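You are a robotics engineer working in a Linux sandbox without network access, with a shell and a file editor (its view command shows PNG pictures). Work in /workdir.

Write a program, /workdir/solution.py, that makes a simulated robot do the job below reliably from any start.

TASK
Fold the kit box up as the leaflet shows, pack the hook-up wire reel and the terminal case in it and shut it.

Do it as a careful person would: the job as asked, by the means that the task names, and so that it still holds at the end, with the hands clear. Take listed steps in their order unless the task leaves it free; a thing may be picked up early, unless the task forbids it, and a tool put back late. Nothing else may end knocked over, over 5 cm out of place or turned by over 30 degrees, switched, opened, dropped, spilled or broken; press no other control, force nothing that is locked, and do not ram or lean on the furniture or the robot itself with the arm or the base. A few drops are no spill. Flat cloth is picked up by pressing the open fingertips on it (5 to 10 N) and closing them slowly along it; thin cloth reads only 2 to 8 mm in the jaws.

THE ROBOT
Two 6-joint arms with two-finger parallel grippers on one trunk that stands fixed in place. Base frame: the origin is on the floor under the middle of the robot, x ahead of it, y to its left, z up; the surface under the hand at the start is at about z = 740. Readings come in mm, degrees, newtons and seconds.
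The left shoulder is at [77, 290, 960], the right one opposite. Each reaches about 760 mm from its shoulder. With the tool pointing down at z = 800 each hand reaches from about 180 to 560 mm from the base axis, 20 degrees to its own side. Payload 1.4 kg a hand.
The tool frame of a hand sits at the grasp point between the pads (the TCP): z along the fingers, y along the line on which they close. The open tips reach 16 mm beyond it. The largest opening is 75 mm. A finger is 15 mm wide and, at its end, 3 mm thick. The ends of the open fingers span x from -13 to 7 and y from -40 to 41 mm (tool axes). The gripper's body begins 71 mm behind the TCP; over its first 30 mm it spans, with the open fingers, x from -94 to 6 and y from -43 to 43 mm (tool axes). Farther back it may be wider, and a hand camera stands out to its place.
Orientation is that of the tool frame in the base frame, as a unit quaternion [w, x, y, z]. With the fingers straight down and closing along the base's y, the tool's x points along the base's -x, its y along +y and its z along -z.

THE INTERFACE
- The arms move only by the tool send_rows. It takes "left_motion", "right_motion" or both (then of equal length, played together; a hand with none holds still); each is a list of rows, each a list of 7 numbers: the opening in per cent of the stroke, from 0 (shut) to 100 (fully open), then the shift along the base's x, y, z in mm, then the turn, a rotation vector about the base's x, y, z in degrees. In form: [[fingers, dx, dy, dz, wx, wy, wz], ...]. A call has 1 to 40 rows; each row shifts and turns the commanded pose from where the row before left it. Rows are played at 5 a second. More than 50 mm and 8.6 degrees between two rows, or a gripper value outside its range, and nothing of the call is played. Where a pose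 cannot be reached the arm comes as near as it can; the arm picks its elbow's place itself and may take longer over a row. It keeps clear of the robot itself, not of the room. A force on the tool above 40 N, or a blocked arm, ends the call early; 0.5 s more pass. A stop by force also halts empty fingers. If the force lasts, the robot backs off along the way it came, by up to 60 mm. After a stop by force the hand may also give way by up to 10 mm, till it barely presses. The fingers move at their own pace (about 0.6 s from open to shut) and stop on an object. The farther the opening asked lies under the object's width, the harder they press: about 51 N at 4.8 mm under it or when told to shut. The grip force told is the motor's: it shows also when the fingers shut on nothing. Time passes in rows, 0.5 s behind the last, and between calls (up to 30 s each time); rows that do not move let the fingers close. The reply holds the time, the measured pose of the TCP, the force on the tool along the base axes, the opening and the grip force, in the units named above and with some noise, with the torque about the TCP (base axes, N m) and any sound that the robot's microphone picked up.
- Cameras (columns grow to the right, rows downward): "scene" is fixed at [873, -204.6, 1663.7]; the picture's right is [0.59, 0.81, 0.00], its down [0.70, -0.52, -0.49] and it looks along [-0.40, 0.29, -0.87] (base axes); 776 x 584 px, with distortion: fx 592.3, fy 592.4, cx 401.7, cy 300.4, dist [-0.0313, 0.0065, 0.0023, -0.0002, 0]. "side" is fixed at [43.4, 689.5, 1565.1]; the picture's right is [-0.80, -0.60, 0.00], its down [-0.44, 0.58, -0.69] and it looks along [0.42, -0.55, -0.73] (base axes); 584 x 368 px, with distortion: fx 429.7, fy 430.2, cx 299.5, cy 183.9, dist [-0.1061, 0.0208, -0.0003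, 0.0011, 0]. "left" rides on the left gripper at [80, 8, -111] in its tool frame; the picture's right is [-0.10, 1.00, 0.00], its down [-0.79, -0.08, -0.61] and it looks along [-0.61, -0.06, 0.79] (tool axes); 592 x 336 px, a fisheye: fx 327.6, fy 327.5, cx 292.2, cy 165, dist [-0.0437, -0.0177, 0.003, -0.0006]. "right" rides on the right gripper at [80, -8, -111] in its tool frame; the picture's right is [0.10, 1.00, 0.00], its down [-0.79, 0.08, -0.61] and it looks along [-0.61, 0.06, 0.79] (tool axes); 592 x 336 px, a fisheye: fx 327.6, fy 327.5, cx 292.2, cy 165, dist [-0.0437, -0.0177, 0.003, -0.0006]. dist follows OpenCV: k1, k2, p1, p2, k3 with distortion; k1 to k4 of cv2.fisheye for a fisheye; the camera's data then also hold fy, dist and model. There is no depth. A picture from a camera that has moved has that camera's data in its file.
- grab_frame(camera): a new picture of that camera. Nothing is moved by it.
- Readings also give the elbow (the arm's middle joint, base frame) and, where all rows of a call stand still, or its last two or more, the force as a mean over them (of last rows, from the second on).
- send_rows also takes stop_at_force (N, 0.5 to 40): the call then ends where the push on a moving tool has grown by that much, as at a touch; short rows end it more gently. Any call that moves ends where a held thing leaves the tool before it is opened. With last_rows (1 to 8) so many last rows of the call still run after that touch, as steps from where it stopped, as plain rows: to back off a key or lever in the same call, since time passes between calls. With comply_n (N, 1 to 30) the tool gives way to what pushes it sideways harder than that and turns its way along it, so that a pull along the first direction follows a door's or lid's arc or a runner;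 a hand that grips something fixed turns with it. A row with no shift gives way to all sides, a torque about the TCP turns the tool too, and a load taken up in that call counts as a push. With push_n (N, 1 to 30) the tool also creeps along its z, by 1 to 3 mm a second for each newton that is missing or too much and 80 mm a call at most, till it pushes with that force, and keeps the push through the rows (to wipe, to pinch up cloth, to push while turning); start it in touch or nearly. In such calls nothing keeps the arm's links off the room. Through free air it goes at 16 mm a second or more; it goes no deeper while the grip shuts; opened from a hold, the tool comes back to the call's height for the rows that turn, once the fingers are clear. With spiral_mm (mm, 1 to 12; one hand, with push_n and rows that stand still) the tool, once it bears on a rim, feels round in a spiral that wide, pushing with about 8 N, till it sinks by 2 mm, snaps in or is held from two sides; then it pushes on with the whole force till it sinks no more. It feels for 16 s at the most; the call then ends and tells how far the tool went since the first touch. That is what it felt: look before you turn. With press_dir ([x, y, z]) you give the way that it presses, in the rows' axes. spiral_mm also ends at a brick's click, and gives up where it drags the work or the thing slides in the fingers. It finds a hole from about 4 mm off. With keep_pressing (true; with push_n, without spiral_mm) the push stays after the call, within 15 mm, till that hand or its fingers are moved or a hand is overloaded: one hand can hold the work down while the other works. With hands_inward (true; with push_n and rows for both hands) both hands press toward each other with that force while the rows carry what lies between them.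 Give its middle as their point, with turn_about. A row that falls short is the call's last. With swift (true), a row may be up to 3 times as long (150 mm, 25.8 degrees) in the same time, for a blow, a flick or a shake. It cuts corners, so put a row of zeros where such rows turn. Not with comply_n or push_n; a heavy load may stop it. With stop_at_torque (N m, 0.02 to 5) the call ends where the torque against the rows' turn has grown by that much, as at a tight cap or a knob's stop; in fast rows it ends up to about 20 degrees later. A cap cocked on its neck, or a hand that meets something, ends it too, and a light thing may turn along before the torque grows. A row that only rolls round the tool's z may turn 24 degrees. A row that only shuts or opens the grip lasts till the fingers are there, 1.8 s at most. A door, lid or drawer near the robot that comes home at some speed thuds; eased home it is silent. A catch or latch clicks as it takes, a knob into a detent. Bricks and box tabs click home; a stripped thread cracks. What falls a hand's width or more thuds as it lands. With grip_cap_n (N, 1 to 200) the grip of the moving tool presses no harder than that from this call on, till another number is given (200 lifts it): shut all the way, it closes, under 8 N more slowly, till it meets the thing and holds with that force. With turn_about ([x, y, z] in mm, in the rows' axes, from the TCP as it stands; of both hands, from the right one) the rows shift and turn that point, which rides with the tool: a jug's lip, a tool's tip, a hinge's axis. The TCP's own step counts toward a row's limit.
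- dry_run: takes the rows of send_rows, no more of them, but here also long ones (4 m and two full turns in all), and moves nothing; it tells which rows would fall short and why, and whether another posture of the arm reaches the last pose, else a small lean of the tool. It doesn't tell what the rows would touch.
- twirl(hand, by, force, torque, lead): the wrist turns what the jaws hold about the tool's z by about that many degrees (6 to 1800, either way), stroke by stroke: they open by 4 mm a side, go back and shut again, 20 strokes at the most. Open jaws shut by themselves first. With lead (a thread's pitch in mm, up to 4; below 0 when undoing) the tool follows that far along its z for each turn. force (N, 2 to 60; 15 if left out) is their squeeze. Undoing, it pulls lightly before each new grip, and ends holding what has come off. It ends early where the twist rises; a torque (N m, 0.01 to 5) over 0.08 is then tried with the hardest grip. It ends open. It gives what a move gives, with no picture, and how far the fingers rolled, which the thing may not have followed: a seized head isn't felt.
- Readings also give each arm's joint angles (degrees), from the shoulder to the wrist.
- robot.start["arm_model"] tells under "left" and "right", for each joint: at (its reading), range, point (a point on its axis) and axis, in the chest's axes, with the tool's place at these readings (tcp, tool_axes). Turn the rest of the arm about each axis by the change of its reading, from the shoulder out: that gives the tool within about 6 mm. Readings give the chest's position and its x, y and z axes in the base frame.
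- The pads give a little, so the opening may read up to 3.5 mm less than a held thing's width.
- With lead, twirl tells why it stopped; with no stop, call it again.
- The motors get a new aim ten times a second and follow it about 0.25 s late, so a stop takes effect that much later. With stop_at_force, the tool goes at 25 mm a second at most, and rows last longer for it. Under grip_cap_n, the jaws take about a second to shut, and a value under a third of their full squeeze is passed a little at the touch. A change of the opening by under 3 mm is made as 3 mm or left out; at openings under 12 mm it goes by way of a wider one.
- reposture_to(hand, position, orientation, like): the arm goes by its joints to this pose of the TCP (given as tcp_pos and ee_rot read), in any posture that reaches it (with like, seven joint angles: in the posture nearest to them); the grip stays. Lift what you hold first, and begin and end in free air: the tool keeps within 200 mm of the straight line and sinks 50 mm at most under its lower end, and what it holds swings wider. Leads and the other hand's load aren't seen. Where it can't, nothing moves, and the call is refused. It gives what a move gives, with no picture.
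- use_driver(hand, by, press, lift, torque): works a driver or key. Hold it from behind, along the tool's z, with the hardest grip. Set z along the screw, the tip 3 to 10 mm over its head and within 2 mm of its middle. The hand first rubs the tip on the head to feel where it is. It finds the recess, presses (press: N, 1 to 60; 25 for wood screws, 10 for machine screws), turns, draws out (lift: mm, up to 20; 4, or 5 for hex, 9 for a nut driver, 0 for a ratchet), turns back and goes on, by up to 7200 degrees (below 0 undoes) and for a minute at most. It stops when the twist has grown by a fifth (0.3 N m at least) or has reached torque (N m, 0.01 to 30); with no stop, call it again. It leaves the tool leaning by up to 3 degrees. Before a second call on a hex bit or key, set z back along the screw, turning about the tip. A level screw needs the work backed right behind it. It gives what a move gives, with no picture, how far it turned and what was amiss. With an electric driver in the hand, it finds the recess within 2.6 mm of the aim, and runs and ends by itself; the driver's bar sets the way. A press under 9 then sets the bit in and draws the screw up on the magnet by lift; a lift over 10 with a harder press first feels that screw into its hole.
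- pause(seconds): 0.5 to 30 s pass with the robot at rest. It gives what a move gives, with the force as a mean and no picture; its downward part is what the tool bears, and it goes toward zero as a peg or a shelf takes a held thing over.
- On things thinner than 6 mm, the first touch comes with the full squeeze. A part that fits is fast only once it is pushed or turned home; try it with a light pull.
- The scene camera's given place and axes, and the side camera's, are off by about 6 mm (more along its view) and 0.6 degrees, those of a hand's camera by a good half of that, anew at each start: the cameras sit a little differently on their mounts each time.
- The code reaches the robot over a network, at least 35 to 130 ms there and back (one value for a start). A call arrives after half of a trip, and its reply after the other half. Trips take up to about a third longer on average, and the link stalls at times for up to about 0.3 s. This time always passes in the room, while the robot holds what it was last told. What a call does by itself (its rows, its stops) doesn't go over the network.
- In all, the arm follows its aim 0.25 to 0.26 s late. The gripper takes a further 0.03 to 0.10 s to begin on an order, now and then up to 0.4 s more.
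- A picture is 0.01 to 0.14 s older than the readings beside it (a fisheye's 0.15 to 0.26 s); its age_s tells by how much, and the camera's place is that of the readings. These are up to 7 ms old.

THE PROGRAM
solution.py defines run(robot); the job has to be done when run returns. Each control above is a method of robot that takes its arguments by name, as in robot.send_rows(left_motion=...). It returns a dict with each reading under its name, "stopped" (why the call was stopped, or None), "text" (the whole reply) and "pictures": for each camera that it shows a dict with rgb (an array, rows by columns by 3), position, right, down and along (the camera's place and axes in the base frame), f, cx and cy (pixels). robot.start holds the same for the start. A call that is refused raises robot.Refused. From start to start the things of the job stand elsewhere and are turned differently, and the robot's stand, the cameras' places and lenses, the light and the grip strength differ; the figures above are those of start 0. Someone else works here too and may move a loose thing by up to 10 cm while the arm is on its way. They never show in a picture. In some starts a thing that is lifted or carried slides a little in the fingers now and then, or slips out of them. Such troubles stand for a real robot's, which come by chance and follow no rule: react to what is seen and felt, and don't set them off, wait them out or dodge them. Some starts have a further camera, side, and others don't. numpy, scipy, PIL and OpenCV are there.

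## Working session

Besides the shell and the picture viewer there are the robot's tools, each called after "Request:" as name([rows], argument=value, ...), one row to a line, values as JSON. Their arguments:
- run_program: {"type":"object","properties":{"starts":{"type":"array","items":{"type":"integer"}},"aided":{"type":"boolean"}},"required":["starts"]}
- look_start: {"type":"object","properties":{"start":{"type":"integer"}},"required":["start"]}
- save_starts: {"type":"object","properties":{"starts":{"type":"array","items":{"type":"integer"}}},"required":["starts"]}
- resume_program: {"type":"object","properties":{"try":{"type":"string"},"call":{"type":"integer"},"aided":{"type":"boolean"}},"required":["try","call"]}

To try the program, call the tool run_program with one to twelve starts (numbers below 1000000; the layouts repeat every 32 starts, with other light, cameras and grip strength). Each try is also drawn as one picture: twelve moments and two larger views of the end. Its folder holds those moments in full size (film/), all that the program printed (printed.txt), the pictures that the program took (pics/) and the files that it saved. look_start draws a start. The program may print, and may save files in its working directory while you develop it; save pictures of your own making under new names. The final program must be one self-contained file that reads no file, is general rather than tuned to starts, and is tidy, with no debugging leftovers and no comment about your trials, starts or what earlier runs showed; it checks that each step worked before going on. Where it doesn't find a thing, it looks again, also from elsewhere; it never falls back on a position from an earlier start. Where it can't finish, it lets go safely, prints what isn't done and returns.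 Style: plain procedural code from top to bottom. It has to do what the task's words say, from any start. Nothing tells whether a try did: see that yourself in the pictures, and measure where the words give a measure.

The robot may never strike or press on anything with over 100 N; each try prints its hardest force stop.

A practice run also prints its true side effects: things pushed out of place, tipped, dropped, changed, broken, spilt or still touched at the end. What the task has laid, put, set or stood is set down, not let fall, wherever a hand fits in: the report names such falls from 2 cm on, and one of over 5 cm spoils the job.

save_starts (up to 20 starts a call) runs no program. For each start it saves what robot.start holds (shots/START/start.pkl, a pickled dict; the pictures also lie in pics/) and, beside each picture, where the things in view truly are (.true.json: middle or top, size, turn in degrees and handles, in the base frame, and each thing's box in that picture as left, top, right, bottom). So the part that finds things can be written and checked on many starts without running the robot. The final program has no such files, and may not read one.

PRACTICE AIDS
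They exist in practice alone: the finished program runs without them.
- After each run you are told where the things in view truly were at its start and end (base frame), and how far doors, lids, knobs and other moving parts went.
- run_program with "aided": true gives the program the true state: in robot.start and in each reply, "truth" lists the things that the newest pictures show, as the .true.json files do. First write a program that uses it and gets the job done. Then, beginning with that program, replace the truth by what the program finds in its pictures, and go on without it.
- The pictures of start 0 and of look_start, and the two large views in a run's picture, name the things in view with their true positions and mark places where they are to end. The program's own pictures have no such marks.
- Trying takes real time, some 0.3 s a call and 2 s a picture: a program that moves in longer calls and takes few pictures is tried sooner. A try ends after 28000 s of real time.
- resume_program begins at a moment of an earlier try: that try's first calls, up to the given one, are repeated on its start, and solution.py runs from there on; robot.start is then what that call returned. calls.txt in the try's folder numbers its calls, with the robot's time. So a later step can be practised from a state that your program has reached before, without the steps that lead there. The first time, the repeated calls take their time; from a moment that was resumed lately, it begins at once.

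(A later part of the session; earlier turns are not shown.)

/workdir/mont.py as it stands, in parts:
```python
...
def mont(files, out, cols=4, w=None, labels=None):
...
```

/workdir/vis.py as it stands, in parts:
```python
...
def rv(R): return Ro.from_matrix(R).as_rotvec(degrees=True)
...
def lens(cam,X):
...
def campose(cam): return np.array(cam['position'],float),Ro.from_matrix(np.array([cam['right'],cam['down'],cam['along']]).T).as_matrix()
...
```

```bash
cd /workdir; cat vis.py; cat an7.py; cat solution.py; cat cam.py mont.py
```

```text
import numpy as np, cv2
from scipy.spatial.transform import Rotation as Ro
from scipy.ndimage import map_coordinates
def vr(v): return Ro.from_rotvec(v,degrees=True).as_matrix()
def rv(R): return Ro.from_matrix(R).as_rotvec(degrees=True)
def rz(a): return vr([0,0,a])
def mirror(pts): return [(u,-v) for u,v in pts[::-1]]
def both(pts): return pts+mirror(pts)
SIDE=[(63.3,81.5),(63.3,129.4),(-63.3,129.4),(-63.3,81.5)]
FEAR=[(-63.3,127.4),(-103,127.4),(-122.3,117.4),(-122.3,84.2),(-63.3,84.2)]
BEAR=[(63.3,84.2),(118.8,84.2),(118.8,117),(99,127.4),(63.3,127.4)]
WING=[(231,77),(216.3,116.9),(166,116.9),(143,105.2),(127.6,92.7),(120.2,77)]
# name: parent, hinge point, hinge axis, outline (anticlockwise), numbers of the cut edges
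PANELS={
 'base':(None,(0,0),(1,0),both([(66.6,81.5),(-66.6,81.5)]),[]),
 'ls':('base',(0,81.5),(1,0),SIDE,[1]),
 'rs':('base',(0,-81.5),(-1,0),mirror(SIDE),[1]),
 'lfe':('ls',(-63.3,0),(0,1),FEAR,[0,1,2,3]),
 'rfe':('rs',(-63.3,0),(0,1),mirror(FEAR),[0,1,2,3]),
 'lbe':('ls',(63.3,0),(0,-1),BEAR,[0,1,2,3]),
 'rbe':('rs',(63.3,0),(0,-1),mirror(BEAR),[0,1,2,3]),
 'fw':('base',(-66.6,0),(0,1),both([(-66.6,82),(-114.6,82)]),[0,2]),
 'wt':('fw',(-114.6,0),(0,1),both([(-114.6,78),(-121.5,78)]),[0,2]),
 'iw':('wt',(-121.5,0),(0,1),both([(-121.5,78),(-166,75.4),(-166,62),(-169,61),(-169,29),(-166,28)]),[0,1,3,5,7,9,10]),
 'bw':('base',(66.6,0),(0,-1),both([(114.5,81),(66.6,81)]),[0,2]),
 'l':('bw',(114.5,0),(0,-1),both([(237.6,77),(114.5,77)]),[]),
 'llw':('l',(0,77),(1,0),WING,[0,1,2,3,4]),
 'rlw':('l',(0,-77),(-1,0),mirror(WING),[0,1,2,3,4]),
 'lf':('l',(237.6,0),(0,-1),both([(277.5,61),(237.6,72)]),[0,2,3]),
}
SLOT=[(-62.2,26.2),(-62.2,62.8),(-57.6,62.8),(-57.6,26.2)]
NAMES=list(PANELS)
def samples(step=4):
    out=[]
    for k,(n,(_,_,_,poly,cut)) in enumerate(PANELS.items()):
        E=[(poly[i],poly[(i+1)%len(poly)]) for i in cut]
        if n=='base': E=[(S[i],S[(i+1)%4]) for S in (SLOT,mirror(SLOT)) for i in range(4)]
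        for j,(a,b) in enumerate(E):
            a,b=np.array(a,float),np.array(b,float); L=np.linalg.norm(b-a); d=(b-a)/L; m=max(1,int((L-2)/step))
            for t in (np.arange(m)+.5)/m: out.append([k,*(a+d*(1+(L-2)*t)),d[0],d[1],j])
    return np.array(out)
SM=samples(); SK=SM[:,0].astype(int)
def frames(ang):
    F={}
    for n,(par,hp,ax,_,_) in PANELS.items():
        if par is None: F[n]=(np.eye(3),np.array([0,0,1.5])); continue
        R,t=F[par]; Q=vr(np.array([*ax,0.])*ang.get(n,0)); h=np.array([*hp,0.])
        F[n]=(R@Q,t+R@(h-Q@h))
    return np.array([F[n][0] for n in NAMES]),np.array([F[n][1] for n in NAMES])
def lens(cam,X):
    x,y,z=X[...,0],X[...,1],X[...,2]; k=cam['dist']
    if cam['model']=='fisheye':
        r=np.hypot(x,y)+1e-9; th=np.minimum(np.arctan2(r,z),1.4); t2=th*th
        d=th*(1+t2*(k[0]+t2*(k[1]+t2*(k[2]+t2*k[3]))))/r; a=x*d;b=y*d
    else:
        x=x/z;y=y/z;r2=x*x+y*y;s=1+r2*(k[0]+r2*(k[1]+r2*k[4]))
        a=x*s+2*k[2]*x*y+k[3]*(r2+2*x*x); b=y*s+k[2]*(r2+2*y*y)+2*k[3]*x*y
    return np.stack([cam['f']*a+cam['cx'],cam['fy']*b+cam['cy']],-1)
def campose(cam): return np.array(cam['position'],float),Ro.from_matrix(np.array([cam['right'],cam['down'],cam['along']]).T).as_matrix()
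def hidden(Rs,ts,eye,P,own):
    """which panel lies between eye and P (near), and behind P (far)"""
    near=np.zeros(len(P),bool); far=near.copy()
    for k,n in enumerate(NAMES):
        e=Rs[k].T@(eye-ts[k]); D=(P-ts[k])@Rs[k]-e
        t=(np.sign(e[2])*1.5-e[2])/np.where(abs(D[:,2])<1e-6,1e-6,D[:,2]); X=e[:2]+D[:,:2]*t[:,None]
        H=HULL[k]; ins=((X@H[:,:2].T-H[:,2]).max(1)<0.5)&(own!=k)&(t>0)
        near|=ins&(t<0.99); far|=ins&(t>1.01)
    return near,far
def hull(poly):
    p=cv2.convexHull(np.float32(poly))[:,0]; d=np.roll(p,-1,0)-p; n=np.c_[d[:,1],-d[:,0]]/np.linalg.norm(d,axis=1)[:,None]
    return np.c_[n,(n*p).sum(1)]
HULL=[hull(PANELS[n][3]) for n in NAMES]
def points(ang,side,idx):
    Rs,ts=frames(ang); k=SK[idx]
    return np.einsum('nij,nj->ni',Rs[k],np.c_[SM[idx,1:3],1.5*side])+ts[k]
def visible(cam,eye,Rc,ang):
    Rs,ts=frames(ang); idx=np.arange(len(SM)); R=Rs[SK]
    side=np.sign(np.einsum('ni,ni->n',eye-ts[SK],R[:,:,2])); P=points(ang,side,idx)
    D=np.einsum('nij,nj->ni',R[:,:,:2],SM[:,3:5]); O=np.einsum('nij,nj->ni',R[:,:,:2],np.c_[SM[:,4],-SM[:,3]])
    px=lens(cam,(P-eye)@Rc); d=lens(cam,(P+D-eye)@Rc)-px; o=lens(cam,(P+O-eye)@Rc)-px
    n=np.c_[d[:,1],-d[:,0]]/(np.linalg.norm(d,axis=1)[:,None]+1e-9); n*=np.sign((n*o).sum(1))[:,None]
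    V=(eye-P)/np.linalg.norm(eye-P,axis=1)[:,None]
    near,far=hidden(Rs,ts,eye,P,SK); h,w=cam['rgb'].shape[:2]
    ok=~near&(px[:,0]>3)&(px[:,0]<w-4)&(px[:,1]>3)&(px[:,1]<h-4)&(abs((V*R[:,:,2]).sum(1))>0.15)&(((P-eye)@Rc)[:,2]>20)
    return idx[ok],side[ok],px[ok],n[ok],far[ok],((V*O).sum(1))[ok]
def prep(cam):
    if 'f32' not in cam: cam['f32']=cv2.GaussianBlur(cam['rgb'].astype(np.float32),(0,0),0.7)
    return cam['f32']
def profiles(cam,px,n,r):
    k=np.arange(-r-5,r+6,dtype=np.float32); X=(px[:,None]+n[:,None]*k[None,:,None]).astype(np.float32); t=np.c_[n[:,1],-n[:,0]].astype(np.float32)[:,None]
    return sum(cv2.remap(prep(cam),(X+t*j)[...,0],(X+t*j)[...,1],cv2.INTER_LINEAR,borderMode=cv2.BORDER_REPLICATE) for j in (-1,0,1))/3
def measure(cam,px,n,far,r):
    C=profiles(cam,px,n,r); R,G,B=C[...,0],C[...,1],C[...,2]
    warm=(R-B)/(R+B+10); card=(warm>0.11)&(warm<0.5)&(G>B)&(G>0.66*R)&(R>45)
    dark=(abs(warm)<0.11)&(R+G+B<200)&(warm>-0.07)
    c=R-0.4*B; m=C.shape[1]; at=lambda A,j: A[:,5+j:m-5+j]
    g=(at(c,-1)-at(c,1))/(at(c,-3)+15)
    g=np.where(far[:,None],np.maximum(g,-0.7*g),g)
    g=g*(at(card,-3)&~(at(dark,3)&at(dark,5)))
    j=np.argmax(g*np.exp(-0.5*(np.arange(-r,r+1)/(r*0.9))**2),1); i=np.arange(len(j)); jj=np.clip(j,1,2*r-1)
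    a,b,d=g[i,jj-1],g[i,jj],g[i,jj+1]; sub=np.clip(0.5*(a-d)/np.minimum(a-2*b+d,-1e-6),-1,1)
    return px+n*(jj-r+sub)[:,None],(b>0.12)&(j==jj),b
def fit_cam(cam,eye,Rc,ang,radii=(30,20,12,8,5,3,3)):
    for r in radii:
        idx,side,px,n,far,face=visible(cam,eye,Rc,ang); m,ok,g=measure(cam,px,n,far,r)
        P=points(ang,side,idx)[ok]; m=m[ok]; n=n[ok]
        res=lambda x: ((lens(cam,(P-eye-x[:3])@(vr(x[3:])@Rc))-m)*n).sum(1)
        x=np.zeros(6); J=np.array([(res(e*0.01)-res(x))/0.01 for e in np.eye(6)]).T
        for _ in range(6):
            e=res(x); w=1/(1+(e/(r/5))**2); A=J.T@(J*w[:,None])+np.diag([1,1,1,4,4,4])*(r/10)**2*0.3
            x=x-np.linalg.solve(A,J.T@(w*e))
        e=res(x); eye=eye+x[:3]; Rc=vr(x[3:])@Rc
    return eye,Rc,dict(e=e,idx=idx[ok],P=P,m=m,n=n,nvis=len(idx),A=A,face=face[ok])
def draw(cam,eye,Rc,ang,m=None,s=2):
    im=cv2.resize(cam['rgb'][...,::-1],None,fx=s,fy=s,interpolation=cv2.INTER_CUBIC); px=visible(cam,eye,Rc,ang)[2]
    for p in px: cv2.circle(im,tuple(np.int32((p+.5)*s*16-8)),20,(0,0,255),-1,shift=4)
    for p in (m if m is not None else []): cv2.circle(im,tuple(np.int32((p+.5)*s*16-8)),14,(0,255,0),-1,shift=4)
    return im
import pickle,json
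from vis import *; from lib import TIP,KP,FR
np.set_printoptions(precision=2,suppress=True,linewidth=200)
data=pickle.load(open('cal.pkl','rb')); use=[d for d in data if d['k']<28 and d['good']>0.8]
def sk(v): return np.array([[0,-v[2],v[1]],[v[2],0,-v[0]],[-v[1],v[0],0]])
r=np.pi/180
def feats(d):
    ext=(np.radians(d['dq'])*KP)*(d['k']>22); t=d['g']+ext
    return [d['g'],ext,np.where(np.arange(6)==0,np.tanh((ext+0.3*d['sg'])/0.1),np.tanh((t+0.03*d['sg'])/0.05))]
def lin(d,x):
    o=15*(d['ri']*2+d['hi']); a=x[o:o+15]; f=feats(d); dq=a[:6]-sum(x[60+6*i:66+6*i]*f[i] for i in range(3))
    p,R,J=d['arm'].fk(d['q']+dq*r); o2=78+3*(d['ri']*2+d['hi']); p=p+x[o2:o2+3]; e=p+R@(d['ce']+a[6:9]); Rc=R@vr(a[9:12])@d['cR']; B=rz(d['box'][2]+a[14]); c=np.r_[d['box'][:2]+a[12:14],740]
    Jq=np.vstack([(J[:3]-sk(e-p)@J[3:])*r,J[3:]]); M=np.zeros((6,len(x))); M[:,o:o+6]=Jq; M[:3,o+6:o+9]=R; M[3:,o+9:o+12]=R
    M[:3,o2:o2+3]=np.eye(3); M[:2,o+12:o+14]=-np.eye(2); M[:3,o+14]=-np.cross([0,0,r],e-c); M[5,o+14]=-1
    for i in range(3): M[:,60+6*i:66+6*i]=-Jq*f[i]
    M=np.vstack([B.T@M[:3],B.T@M[3:]]); return np.r_[d['e']-B.T@(e-c),rv(d['R']@(B.T@Rc).T)],M
import sys; A=[float(v) for v in sys.argv[1:]]
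pri=np.r_[([A[0]]*6+[A[1]]*3+[A[2]]*3+[A[3],A[3],A[3]/2])*4,[.2]*12,[.3]*6,[A[4]]*12]; x=np.zeros(90)
for it in range(6):
    H=np.diag(1/pri**2); g=-x/pri**2; E=[]
    for d in use:
        v,M=lin(d,x); W=np.linalg.inv(np.linalg.inv(d['A'])*2+np.diag([.3,.3,.3,.08,.08,.08])**2); W=W/(1+v@W@v/20*(it>0)); H+=M.T@W@M; g+=M.T@W@v
        tip=d['R']@d['cR'].T@(TIP-d['ce']); E.append(np.r_[v[:3]+np.cross(np.radians(v[3:]),tip),v[3:]])
    x+=np.linalg.solve(H,g)
E=np.array(E); k=np.array([d['k'] for d in use]); print(A,E[k<23].std(0),E[k>22].std(0)); print(np.c_[x[:60].reshape(4,15),x[78:].reshape(4,3)]); print(x[60:78].reshape(3,6)); np.save('calx.npy',x)import sys; sys.path.insert(0,'/workdir')
from lib import *
def ok(h,t,R):
    H=s.h[h]; q=H.arm.ik(t-R@TIP,R,H.q); p=H.arm.fk(q)[0]
    return np.linalg.norm(p+R@TIP-t)<1 and np.all(q>H.arm.rng[:,0]+.08) and np.all(q<H.arm.rng[:,1]-.08) and q[2]>0.35
def run(robot):
    init(robot)
    T={t['name']:t for t in robot.start['truth']}
    c,B=frame(T); W=lambda u,v,z: c+B@np.array([u,v,z])
    rng=np.random.default_rng(int(c[0]))
    park={'left':(np.array([260,380,950.]),R0,100),'right':(np.array([260,-380,950.]),R0,100)}
    move(left=[park['left']],right=[park['right']],speed=35)
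    snap('scene')
    for h,sg in (('left',1),('right',-1)):
        k=0
        while k<22:
            t=W(rng.uniform(-90,120),rng.uniform(-60,60)+20*sg,rng.uniform(45,150)); R=rx(rng.uniform(-35,15)*sg)@ry(rng.uniform(-30,10))@rz(rng.uniform(-100,60)*sg)@R0
            if not ok(h,t,R): continue
            k+=1; move(**{h:[(t,R,100)]},hold=1); snap(h)
        move(**{h:[(W(0,0,120),ry(-10)@R0,100),(W(0,0,22),None,None)]},hold=1); snap(h,tag='low')
        move(**{h:[(W(0,0,0),None,None)]},speed=4,hold=1); snap(h,tag='touch')
        for F in ((0,0,-5),(0,0,-12),(0,0,-20),(0,0,-5)):
            move(**{h:[(W(0,0,0),None,None,F)]},hold=3,tag=str(F)); snap(h,tag=str(F))
        move(**{h:[(W(0,0,0),None,None,(0,0,-15))]})
        for k in range(3):
            move(**{h:[(W(-15*(k+1)*sg,0,0),None,None,(0,0,-15))]},speed=5,hold=2,tag='drag'); snap(h,tag='drag')
        move(**{h:[(None,None,None),(W(-45*sg,0,100),None,None),park[h]]})
        c,B=frame(snap('scene'))
import numpy as np, cv2
def project(cam,P):
    P=np.atleast_2d(np.asarray(P,float))-np.asarray(cam['position'])
    x=P@np.asarray(cam['right']);y=P@np.asarray(cam['down']);z=P@np.asarray(cam['along'])
    k=cam['dist']
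    if cam['model']=='fisheye':
        r=np.hypot(x,y)+1e-9; th=np.arctan2(r,z); t2=th*th
        d=th*(1+t2*(k[0]+t2*(k[1]+t2*(k[2]+t2*k[3])))); a=x/r*d;b=y/r*d
    else:
        x=x/z;y=y/z;r2=x*x+y*y;s=1+r2*(k[0]+r2*(k[1]+r2*k[4]))
        a=x*s+2*k[2]*x*y+k[3]*(r2+2*x*x); b=y*s+k[2]*(r2+2*y*y)+2*k[3]*x*y
    return np.stack([cam['f']*a+cam['cx'],cam['fy']*b+cam['cy']],-1)
def rect(cam,rgb,pose,ur,vr,s=3,z=743):
    a=np.radians(pose[2]);u=np.arange(ur[0],ur[1],1/s);v=np.arange(vr[1],vr[0],-1/s)
    U,V=np.meshgrid(u,v)
    P=np.stack([pose[0]+U*np.cos(a)-V*np.sin(a),pose[1]+U*np.sin(a)+V*np.cos(a),U*0+z],-1)
    p=project(cam,P.reshape(-1,3)).reshape(*U.shape,2).astype(np.float32)
    return cv2.remap(rgb,p[...,0],p[...,1],cv2.INTER_CUBIC)
import sys, cv2, numpy as np
def mont(files, out, cols=4, w=None, labels=None):
    ims=[cv2.imread(f) if isinstance(f,str) else f for f in files]
    if w is None: w=ims[0].shape[1]
    ims=[cv2.resize(i,(w,int(i.shape[0]*w/i.shape[1])),interpolation=cv2.INTER_AREA if w<i.shape[1] else cv2.INTER_CUBIC) for i in ims]
    h=max(i.shape[0] for i in ims)
    rows=(len(ims)+cols-1)//cols
    M=np.zeros((rows*h,cols*w,3),np.uint8)
    for k,i in enumerate(ims):
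        r,c=divmod(k,cols); M[r*h:r*h+i.shape[0],c*w:(c+1)*w]=i
        t=labels[k] if labels else (files[k].split('/')[-1] if isinstance(files[k],str) else str(k))
        cv2.putText(M,str(t),(c*w+4,r*h+16),0,0.5,(0,0,0),3); cv2.putText(M,str(t),(c*w+4,r*h+16),0,0.5,(0,255,255),1)
    cv2.imwrite(out,M)
if __name__=='__main__':
    mont(sys.argv[4:],sys.argv[1],int(sys.argv[2]),int(sys.argv[3]))
```

View /workdir/start0/pics/000_scene.png

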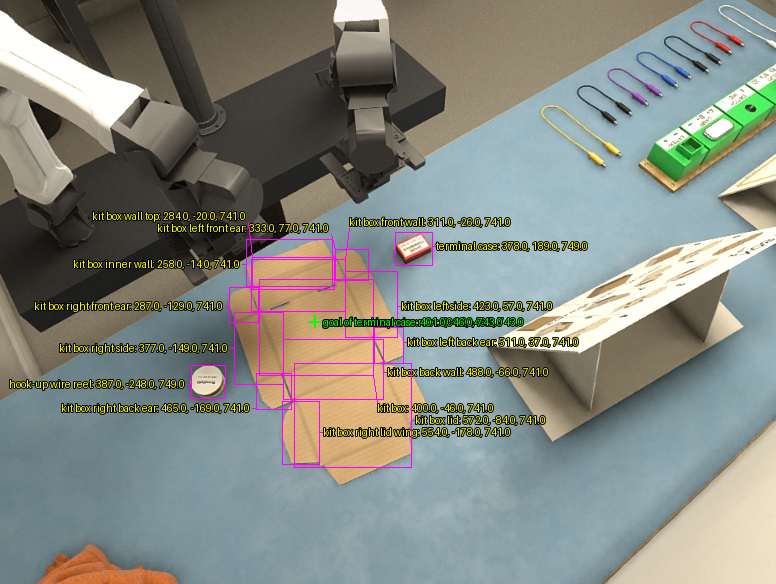

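```bash
cd /workdir; ls v runs runs/010_start0 runs/010_start0/* | head -120; cat poses.json | head -c 1500; python3 -c "
import json
for t in json.load(open('shots/0/pics/000_scene.true.json')) if isinstance(json.load(open('shots/0/pics/000_scene.true.json')),list) else json.load(open('shots/0/pics/000_scene.true.json'))['things']: print(t)
" | cut -c1-400
```

```text
runs/010_start0/calls.txt
runs/010_start0/film.png
runs/010_start0/log.pkl
runs/010_start0/out.txt
runs/010_start0/printed.txt
runs/010_start0/solution.py

runs:
003_start4
004_start0
005_start0
006_start0
007_start0
008_start0
009_start0
010_start0
010_start19

runs/010_start0:
calls.txt
film
film.png
log.pkl
out.txt
pics
printed.txt
solution.py

runs/010_start0/film:
00_0s.png
01_16s.png
02_31s.png
03_49s.png
04_68s.png
05_81s.png
06_98s.png
07_106s.png
08_129s.png
09_160s.png
10_180s.png
11_197s.png

runs/010_start0/pics:
000_left.json
000_left.png
000_right.json
000_right.png
000_scene.json
000_scene.png
000_side.json
000_side.png
002_scene.json
002_scene.png
004_left.json
004_left.png
007_left.json
007_left.png
009_left.json
009_left.png
011_left.json
011_left.png
014_left.json
014_left.png
016_left.json
016_left.png
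019_left.json
019_left.png
021_left.json
021_left.png
024_left.json
024_left.png
026_left.json
026_left.png
029_left.json
029_left.png
031_left.json
031_left.png
034_left.json
034_left.png
036_left.json
036_left.png
039_left.json
039_left.png
041_left.json
041_left.png
044_left.json
044_left.png
046_left.json
046_left.png
049_left.json
049_left.png
052_left.json
052_left.png
054_left.json
054_left.png
057_left.json
057_left.png
059_left.json
059_left.png
061_left.json
061_left.png
064_left.json
064_left.png
066_left.json
066_left.png
068_left.json
068_left.png
071_left.json
071_left.png
074_left.json
074_left.png
076_left.json
076_left.png
079_left.json
079_left.png
082_scene.json
082_scene.png
084_right.json
084_right.png
087_right.json
{"0": [400.0, -46.0, -12.449996507806603], "1": [411.0, -123.0, -33.420759147284315], "2": [427.0, -41.0, 25.588513141316426], "3": [396.0, 21.0, 15.511092187727439], "4": [457.0, -38.0, -17.0], "5": [433.0, 45.0, -12.739646792482093], "6": [322.0, -133.0, -5.1064845723283785], "7": [488.0, -53.0, -24.8260550514431], "8": [358.0, -81.0, 5.1064845723283785], "9": [466.0, 83.0, -19.0], "10": [432.0, 89.0, 35.170944674398086], "11": [335.0, -8.0, -26.0], "12": [443.0, -77.0, 10.738897100905442], "13": [452.0, -3.0, 26.13100054493858], "14": [489.0, 126.0, 19.507204527196915], "15": [420.0, -47.0, -16.0], "16": [353.0, 162.0, -9.0], "17": [465.0, -31.0, -20.12868532172301], "18": [414.0, -38.0, -13.0], "19": [436.0, -34.0, 8.783115356117767], "20": [452.0, -39.0, 16.0], "21": [377.0, -117.0, 33.757474294308096], "22": [358.0, 83.0, -16.0], "23": [440.0, -22.0, -26.348433004967], "24": [358.0, 115.0, -16.815983639511256], "25": [444.0, 25.0, -24.72442139100903], "26": [413.0, 110.0, 0.7282969530764213], "27": [397.0, -43.0, 39.83669318562646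], "28": [363.0, -56.0, -9.74122852839484], "29": [343.0, 55.0, -25.0], "30": [344.0, 39.0, -32.210927723673755], "31": [424.0, 14.0, -13.268407856286446]}{'name': 'kit box', 'centre': [400.0, -46.0, 741.0], 'size': [163.0, 133.0, 3.0], 'yaw': -103.0, 'tilt': 0, 'foot_top_z': [740.0, 743.0], 'box': [259, 279, 373, 375]}
{'name': 'hook-up wire reel', 'centre': [387.0, -248.0, 749.0], 'size': [52.0, 52.0, 18.0], 'yaw': -128.0, 'tilt': 0, 'foot_top_z': [740.0, 758.0], 'box': [191, 365, 225, 398]}
{'name': 'kit box inside', 'top': [401.0, -46.0, 743.0], 'size': [136.0, 96.0], 'yaw': -103.0}
{'name': 'terminal case', 'centre': [378.0, 189.0, 749.0], 'size': [58.0, 40.0, 18.0], 'yaw': -97.0, 'tilt': 0, 'foot_top_z': [740.0, 758.0], 'box': [395, 232, 432, 265]}
{'name': 'kit box right front ear', 'centre': [287.0, -129.0, 741.0], 'handles': [[265.0, -120.0, 741.0]], 'moves': 'turns', 'axis': [0.22, 0.98, 0.0], 'pivot': [315.0, -136.0, 741.0], 'now': -0.0, 'shut_open': [90.0, 0.0], 'box': [229, 287, 258, 322]}
{'name': 'kit box left front ear', 'centre': [333.0, 77.0, 741.0], 'handles': [[308.0, 73.0, 741.0]], 'moves': 'turns', 'axis': [0.22, 0.98, 0.0], 'pivot': [361.0, 71.0, 741.0], 'now': -0.0, 'shut_open': [90.0, 0.0], 'box': [335, 249, 368, 280]}
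{'name': 'kit box right side', 'centre': [377.0, -149.0, 741.0], 'moves': 'turns', 'axis': [-0.98, 0.22, 0.0], 'pivot': [382.0, -126.0, 741.0], 'now': -0.0, 'shut_open': [90.0, 0.0], 'box': [234, 312, 283, 384]}
{'name': 'kit box front wall', 'centre': [311.0, -26.0, 741.0], 'moves': 'turns', 'axis': [0.22, 0.98, 0.0], 'pivot': [335.0, -31.0, 741.0], 'now': -0.0, 'shut_open': [90.0, 0.0], 'box': [251, 259, 345, 311]}
{'name': 'kit box wall top', 'centre': [284.0, -20.0, 741.0], 'moves': 'turns', 'axis': [0.22, 0.98, 0.0], 'pivot': [288.0, -21.0, 741.0], 'now': -0.0, 'shut_open': [90.0, 0.0], 'box': [252, 257, 334, 289]}
{'name': 'kit box inner wall', 'centre': [258.0, -14.0, 741.0], 'handles': [[243.0, -11.0, 741.0]], 'moves': 'turns', 'axis': [0.22, 0.98, 0.0], 'pivot': [281.0, -20.0, 741.0], 'now': 0.0, 'shut_open': [90.0, 0.0], 'box': [246, 239, 332, 286]}
{'name': 'kit box left side', 'centre': [423.0, 57.0, 741.0], 'moves': 'turns', 'axis': [0.98, -0.22, 0.0], 'pivot': [418.0, 34.0, 741.0], 'now': -0.0, 'shut_open': [90.0, 0.0], 'box': [345, 271, 397, 337]}
{'name': 'kit box right back ear', 'centre': [465.0, -169.0, 741.0], 'handles': [[486.0, -169.0, 741.0]], 'moves': 'turns', 'axis': [-0.22, -0.98, 0.0], 'pivot': [438.0, -163.0, 741.0], 'now': 0.0, 'shut_open': [90.0, 0.0], 'box': [256, 373, 291, 409]}
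{'name': 'kit box back wall', 'centre': [488.0, -66.0, 741.0], 'moves': 'turns', 'axis': [-0.22, -0.98, 0.0], 'pivot': [465.0, -60.0, 741.0], 'now': -0.0, 'shut_open': [90.0, 0.0], 'box': [283, 339, 383, 399]}
{'name': 'kit box left back ear', 'centre': [511.0, 37.0, 741.0], 'handles': [[529.0, 23.0, 741.0]], 'moves': 'turns', 'axis': [-0.22, -0.98, 0.0], 'pivot': [485.0, 44.0, 741.0], 'now': 0.0, 'shut_open': [90.0, 0.0], 'box': [374, 327, 403, 363]}
{'name': 'kit box right lid wing', 'centre': [554.0, -178.0, 741.0], 'handles': [[562.0, -194.0, 741.0]], 'moves': 'turns', 'axis': [-0.98, 0.22, 0.0], 'pivot': [555.0, -160.0, 741.0], 'now': 0.0, 'shut_open': [90.0, 0.0], 'box': [282, 401, 319, 464]}
{'name': 'kit box lid', 'centre': [572.0, -84.0, 741.0], 'moves': 'turns', 'axis': [-0.22, -0.98, 0.0], 'pivot': [512.0, -71.0, 741.0], 'now': -0.0, 'shut_open': [90.0, 0.0], 'box': [294, 363, 411, 467]}
```

```bash
cd /workdir; ls -la v | head -80; cat runs/009_start0/solution.py; cat runs/009_start0/out.txt | cut -c1-220 | tail -40
```

```text
total 1944
drwxr-xr-x 2 agent agent    4096 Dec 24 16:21 .
drwxr-xr-x 8 agent agent    4096 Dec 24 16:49 ..
-rw-r--r-- 1 agent agent 1978421 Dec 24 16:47 a.png
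import sys; sys.path.insert(0,'/workdir')
from lib import *
def run(robot):
    resume(robot,'008_start0',28)
    T=snap('left')
    c,B=frame(T); W=lambda u,v,z: c+B@np.array([u,v,z])
    RL=B@ry(-25)@rz(-90)@R0
    L=lambda u,v,z,F=(0,0,0): (W(u,v,z)+RL@[0,37.5,0],RL,100,B@F)
    move(left=[L(-135,103,60),L(-135,103,5),L(-135,103,3,(0,0,-2))],tag='down',speed=15)
    move(left=[L(-112,103,3,(3,0,-2))],tag='push',speed=10)
    snap('left')
    move(left=[L(-105,103,10)],tag='push',speed=10)
    snap('left')
    def at(a,r=42): t=np.radians(a); return L(-62-r*np.cos(t),103,3+r*np.sin(t))
    last=10
    for a in (45,65,90,110,130):
        move(left=[at(x) for x in np.arange(last,a+1,5)],tag=f'a{a}',speed=8)
        snap('left')
        if a==90:
            pause(20); snap('left')
        move(left=[at(x) for x in np.arange(a,max(9,a-56),-5)],tag=f'back',speed=8); last=max(10,a-55)
        snap('left')
    pause(30); snap('left')
    pause(30); snap('left')
[29]   snap  box [404.0, -46.0, 741.0] -15.0 tilt 0 lfe=6.8
[30] down l: tip[329.8  81.8 758.8] e[0. 0. 0.] r[0. 0. 0.] F[-0.3 -0.5  1. ] w75.0 ['stops so far: 1, the hardest at 40 N', 'stopped in row 9 (left hand): the force on the tool passed its limit at 40 N (the readings are
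[31] push l: tip[352.8  77.7 758.9] e[-2.1  3.9  0.3] r[ 0.4  1.3 -0. ] F[-0.4  1.8  1.1] w75.0 ['stops so far: 1, the hardest at 40 N']
[32]   snap  box [407.0, -47.0, 741.0] -17.0 tilt 0 lfe=9.5
[33] push l: tip[356.7  75.7 762.5] e[-5.   3.6 -3.1] r[0.7 1.6 0.2] F[ 0.1  0.9 -1.9] w75.0 ['stops so far: 1, the hardest at 40 N']
[34]   snap  box [408.0, -48.0, 741.0] -17.0 tilt 0 lfe=13.3
[35] a45 l: tip[370.4  73.6 783.7] e[-4.2  4.9 -4.6] r[0.8 1.4 0.1] F[-0.8 -0.3 -1.4] w75.0 ['stops so far: 1, the hardest at 40 N']
[36]   snap  box [410.0, -48.0, 742.0] -19.0 tilt 0 lfe=34.2
[37] back l: tip[360.4  73.5 762.5] e[-3.2  2.  -3.6] r[ 0.1  0.3 -0.2] F[-1.3  1.3  0.8] w75.0 ['stops so far: 1, the hardest at 40 N']
[38]   snap  box [411.0, -48.0, 741.0] -19.0 tilt 0 lfe=14.1
[39] a65 l: tip[383.   69.4 792.7] e[-3.1  3.8 -4. ] r[0.8 1.4 0.2] F[-2.4  1.6 -0.3] w75.0 ['stops so far: 1, the hardest at 40 N']
[40]   snap  box [416.0, -49.0, 742.0] -22.0 tilt 0 lfe=39.8
[41] back l: tip[360.6  72.5 763.4] e[-2.9  1.  -2.6] r[ 0.3  0.5 -0.1] F[-0.3 -0.4  0.2] w75.0 ['stops so far: 1, the hardest at 40 N']
[42]   snap  box [418.0, -50.0, 741.0] -23.0 tilt 0 lfe=16.5
[43] a90 l: tip[404.6  61.1 800.5] e[ 1.   0.3 -0.3] r[ 0.  -0.1  0.3] F[-1.7  0.   0.6] w75.0 ['stops so far: 1, the hardest at 40 N']
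[44]   snap  box [418.0, -50.0, 741.0] -23.0 tilt 0 lfe=16.5
[46]   snap  box [418.0, -50.0, 741.0] -23.0 tilt 0 lfe=16.5
[47] back l: tip[368.9  70.3 781.4] e[-1.4  0.6 -1.5] r[ 0.1  0.2 -0.2] F[0.  0.  0.5] w75.0 ['stops so far: 1, the hardest at 40 N']
[48]   snap  box [418.0, -50.0, 741.0] -23.0 tilt 0 lfe=16.5
[49] a110 l: tip[418.   56.8 798.5] e[ 0.5 -0.3  0.2] r[-0.1 -0.2  0.3] F[0.4 0.  0.5] w75.0 ['stops so far: 1, the hardest at 40 N']
[50]   snap  box [418.0, -50.0, 741.0] -23.0 tilt 0 lfe=16.5
[51] back l: tip[378.5  68.7 790.3] e[-1.7  1.7 -2.9] r[ 0.2  0.4 -0.1] F[ 0.8 -1.  -0.2] w75.0 ['stops so far: 1, the hardest at 40 N']
[52]   snap  box [418.0, -50.0, 741.0] -23.0 tilt 0 lfe=16.5
[53] a130 l: tip[432.6  51.9 792.2] e[ 2.8 -1.8  1.1] r[-0.3 -0.4 -0.1] F[-1.7  0.2  0.4] w75.0 ['stops so far: 1, the hardest at 40 N']
[54]   snap  box [418.0, -50.0, 741.0] -23.0 tilt 0 lfe=16.5
[55] back l: tip[391.6  64.5 797.1] e[-1.4  0.9 -2.2] r[ 0.3  0.3 -0.1] F[ 1.8  0.1 -0.5] w75.0 ['stops so far: 1, the hardest at 40 N']
[56]   snap  box [418.0, -50.0, 741.0] -23.0 tilt 0 lfe=16.5
[58]   snap  box [418.0, -50.0, 741.0] -23.0 tilt 0 lfe=16.5
[60]   snap  box [418.0, -50.0, 741.0] -23.0 tilt 0 lfe=16.4
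```

```bash
cd /workdir; python3 - <<'E'
import cv2
from mont import mont
mont(['runs/010_start0/film/07_106s.png','runs/010_start0/film/04_68s.png','shots/19/pics/000_side.png' if __import__('os').path.exists('shots/19/pics/000_side.png') else 'shots/0/pics/000_side.png','runs/010_start0/pics/007_left.png'],'v/a.png',2,780)
E
ls runs/003_start4/pics
```

```text
000_left.json
000_left.png
000_right.json
000_right.png
000_scene.json
000_scene.png
000_side.json
000_side.png
011_scene.json
011_scene.png
```

View /workdir/v/a.png

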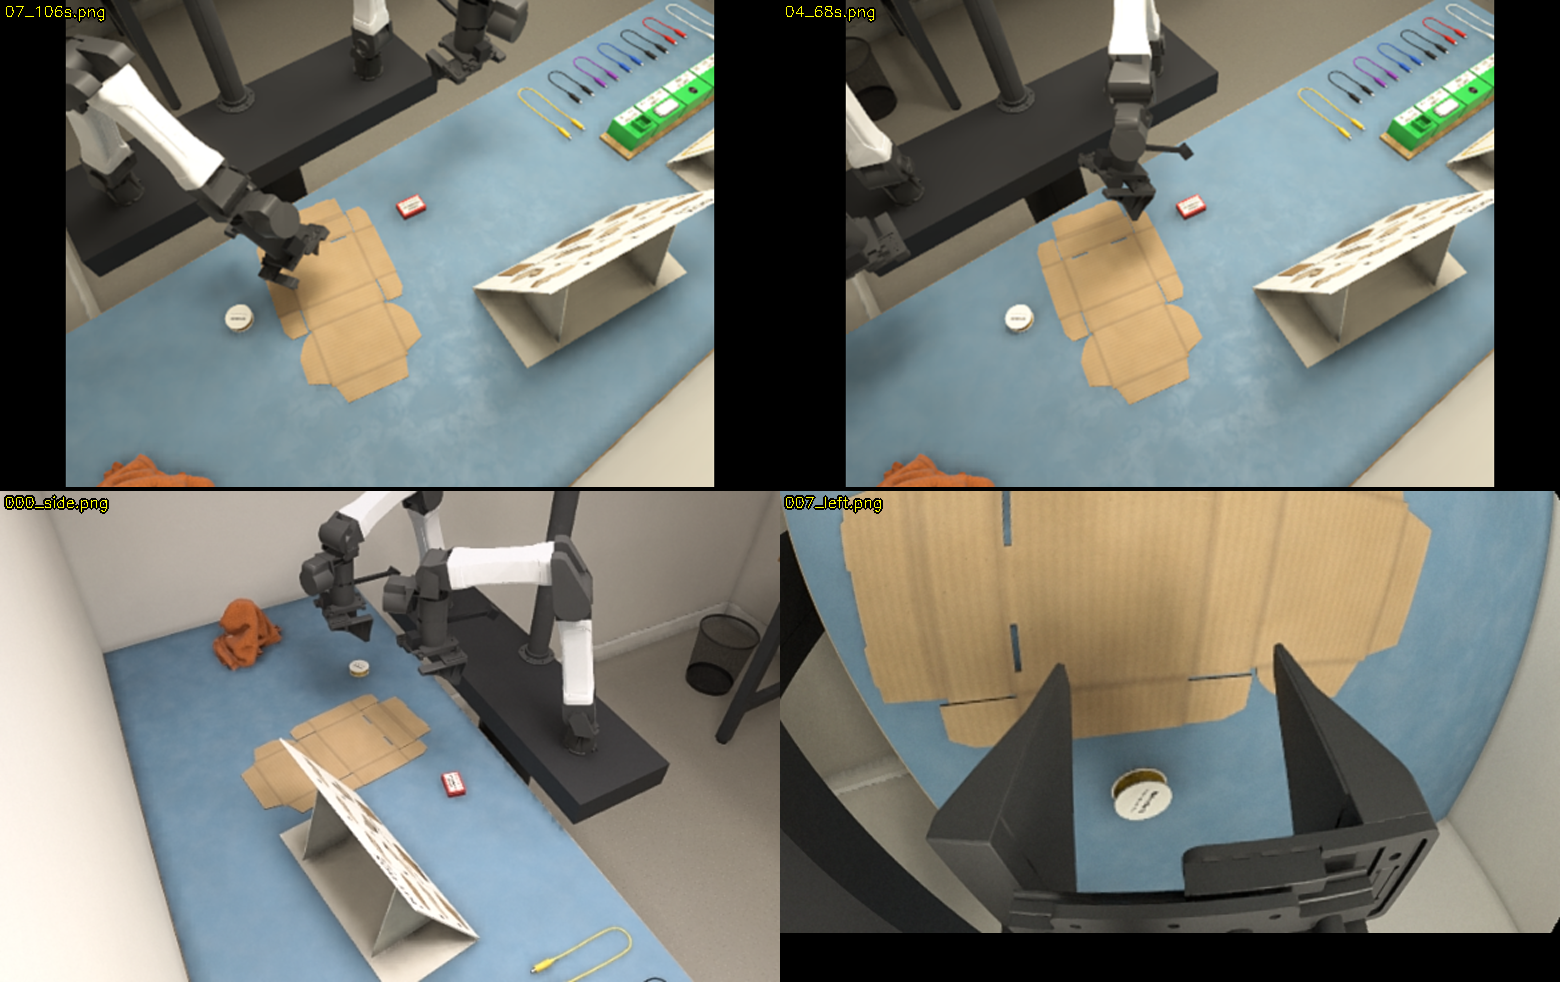

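```bash
cd /workdir; cat > g1.py <<'E'
import pickle,cv2,numpy as np
from vis import *; from lib import q2R
from mont import mont
ims=[]
for st in (0,5,9,14):
  D=pickle.load(open(f'shots/{st}/start.pkl','rb'))
  for h in ('left','right')[:1+(st<1)]:
    cam=D['pictures'][h]; e,Rc=campose(cam); p=np.array(D[h+'_tcp_pos']); R=q2R(D[h+'_ee_rot'])
    ce=R.T@(e-p); cR=R.T@Rc; print(st,h,ce.round(1),rv(cR).round(2),cam['f'],cam['cx'],cam['cy'],cam['rgb'].shape,D[h+'_gripper_width'])
    if st==0:
      for y in (37.5,-37.5):
        s=5; X,Z=np.meshgrid(np.arange(-110,30,1/s),np.arange(-90,30,1/s)); P=np.stack([X,X*0+y,Z],-1)
        px=lens(cam,(P-ce)@cR).astype(np.float32); im=cv2.remap(cam['rgb'][...,::-1],px[...,0],px[...,1],cv2.INTER_CUBIC)
        im=(255*(im/255.)**0.6).astype(np.uint8)
        for x in range(-100,30,20): cv2.line(im,((x+110)*s,0),((x+110)*s,600),(0,255,0) if x else (0,0,255),1)
        for z in range(-80,30,20): cv2.line(im,(0,(z+90)*s),(700,(z+90)*s),(0,255,0) if z else (0,0,255),1)
        ims.append(im)
mont(ims,'v/a.png',2,700)
E
python3 g1.py
```

```text
0 left [  80.     7.6 -110.7] [-28.4 -31.3  91.7] 327.6 292.2 165.0 (336, 592, 3) 75.0
0 right [  80.3   -8.3 -110.7] [-30.6 -27.8  81.1] 327.6 292.2 165.0 (336, 592, 3) 75.0
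5 left [  80.8    7.7 -110.7] [-28.5 -31.3  91.7] 327.6 292.2 165.0 (336, 592, 3) 74.9
9 left [  80.6    8.  -110.9] [-28.4 -31.4  91.8] 327.6 292.2 165.0 (336, 592, 3) 75.1
14 left [  80.     8.  -110.9] [-28.3 -31.4  91.7] 327.6 292.2 165.0 (336, 592, 3) 75.0
```

View /workdir/v/a.png

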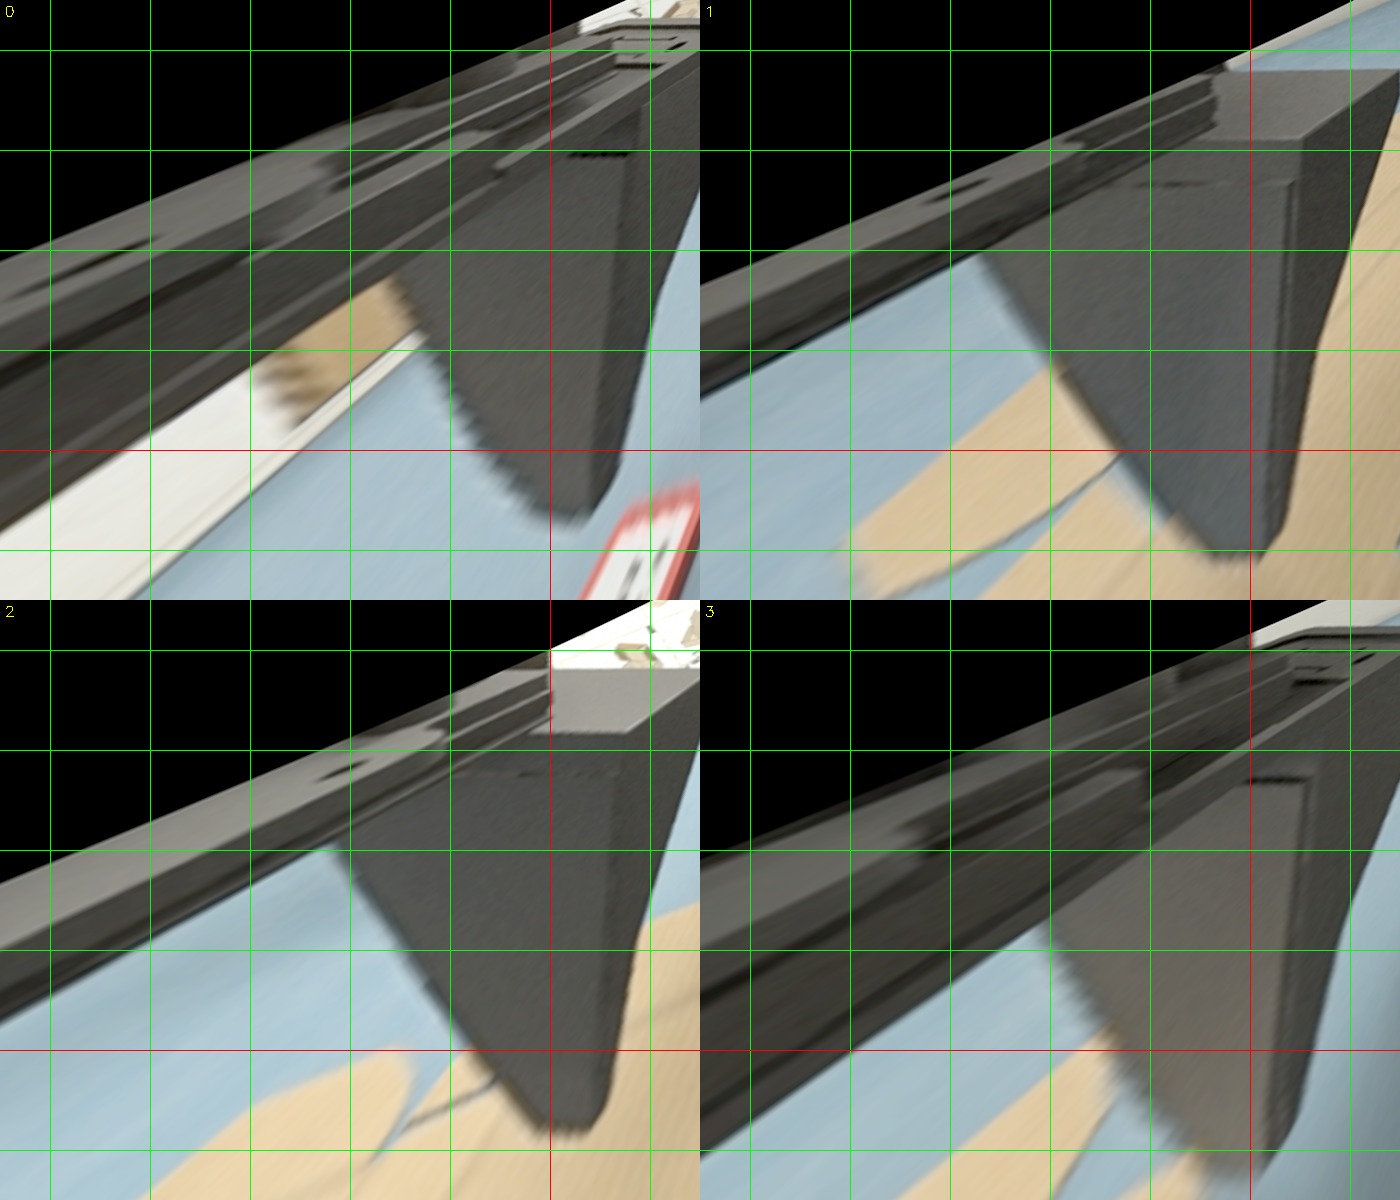

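```bash
cd /workdir; cat > g2.py <<'E'
import pickle,cv2,numpy as np
from vis import *; from lib import q2R
from mont import mont
ims=[]
for st in range(0,32,2):
  D=pickle.load(open(f'shots/{st}/start.pkl','rb'))
  h=('left','right')[st//2%2]
  cam=D['pictures'][h]; e,Rc=campose(cam); p=np.array(D[h+'_tcp_pos']); R=q2R(D[h+'_ee_rot'])
  ce=R.T@(e-p); cR=R.T@Rc
  for y in (-37.5,37.5):
    px=lens(cam,(np.array([0,y,16])-ce)@cR); x0,y0=np.int32(px)-[35,20]
    im=cv2.resize(cam['rgb'][y0:y0+70,x0:x0+70,::-1],None,fx=3,fy=3,interpolation=cv2.INTER_CUBIC)
    cv2.circle(im,tuple(np.int32((px-[x0,y0]+.5)*3)),2,(0,0,255),-1); ims.append(im)
  print(st,cam['f'],cam['cx'],cam['cy'],cam['dist'],cam['rgb'].shape)
mont(ims,'v/a.png',8,200)
E
python3 g2.py | awk '{$1="";print}' | sort | uniq -c
```

```text
     16  327.6 292.2 165.0 [-0. -0. 0. -0.] (336, 592, 3)
```

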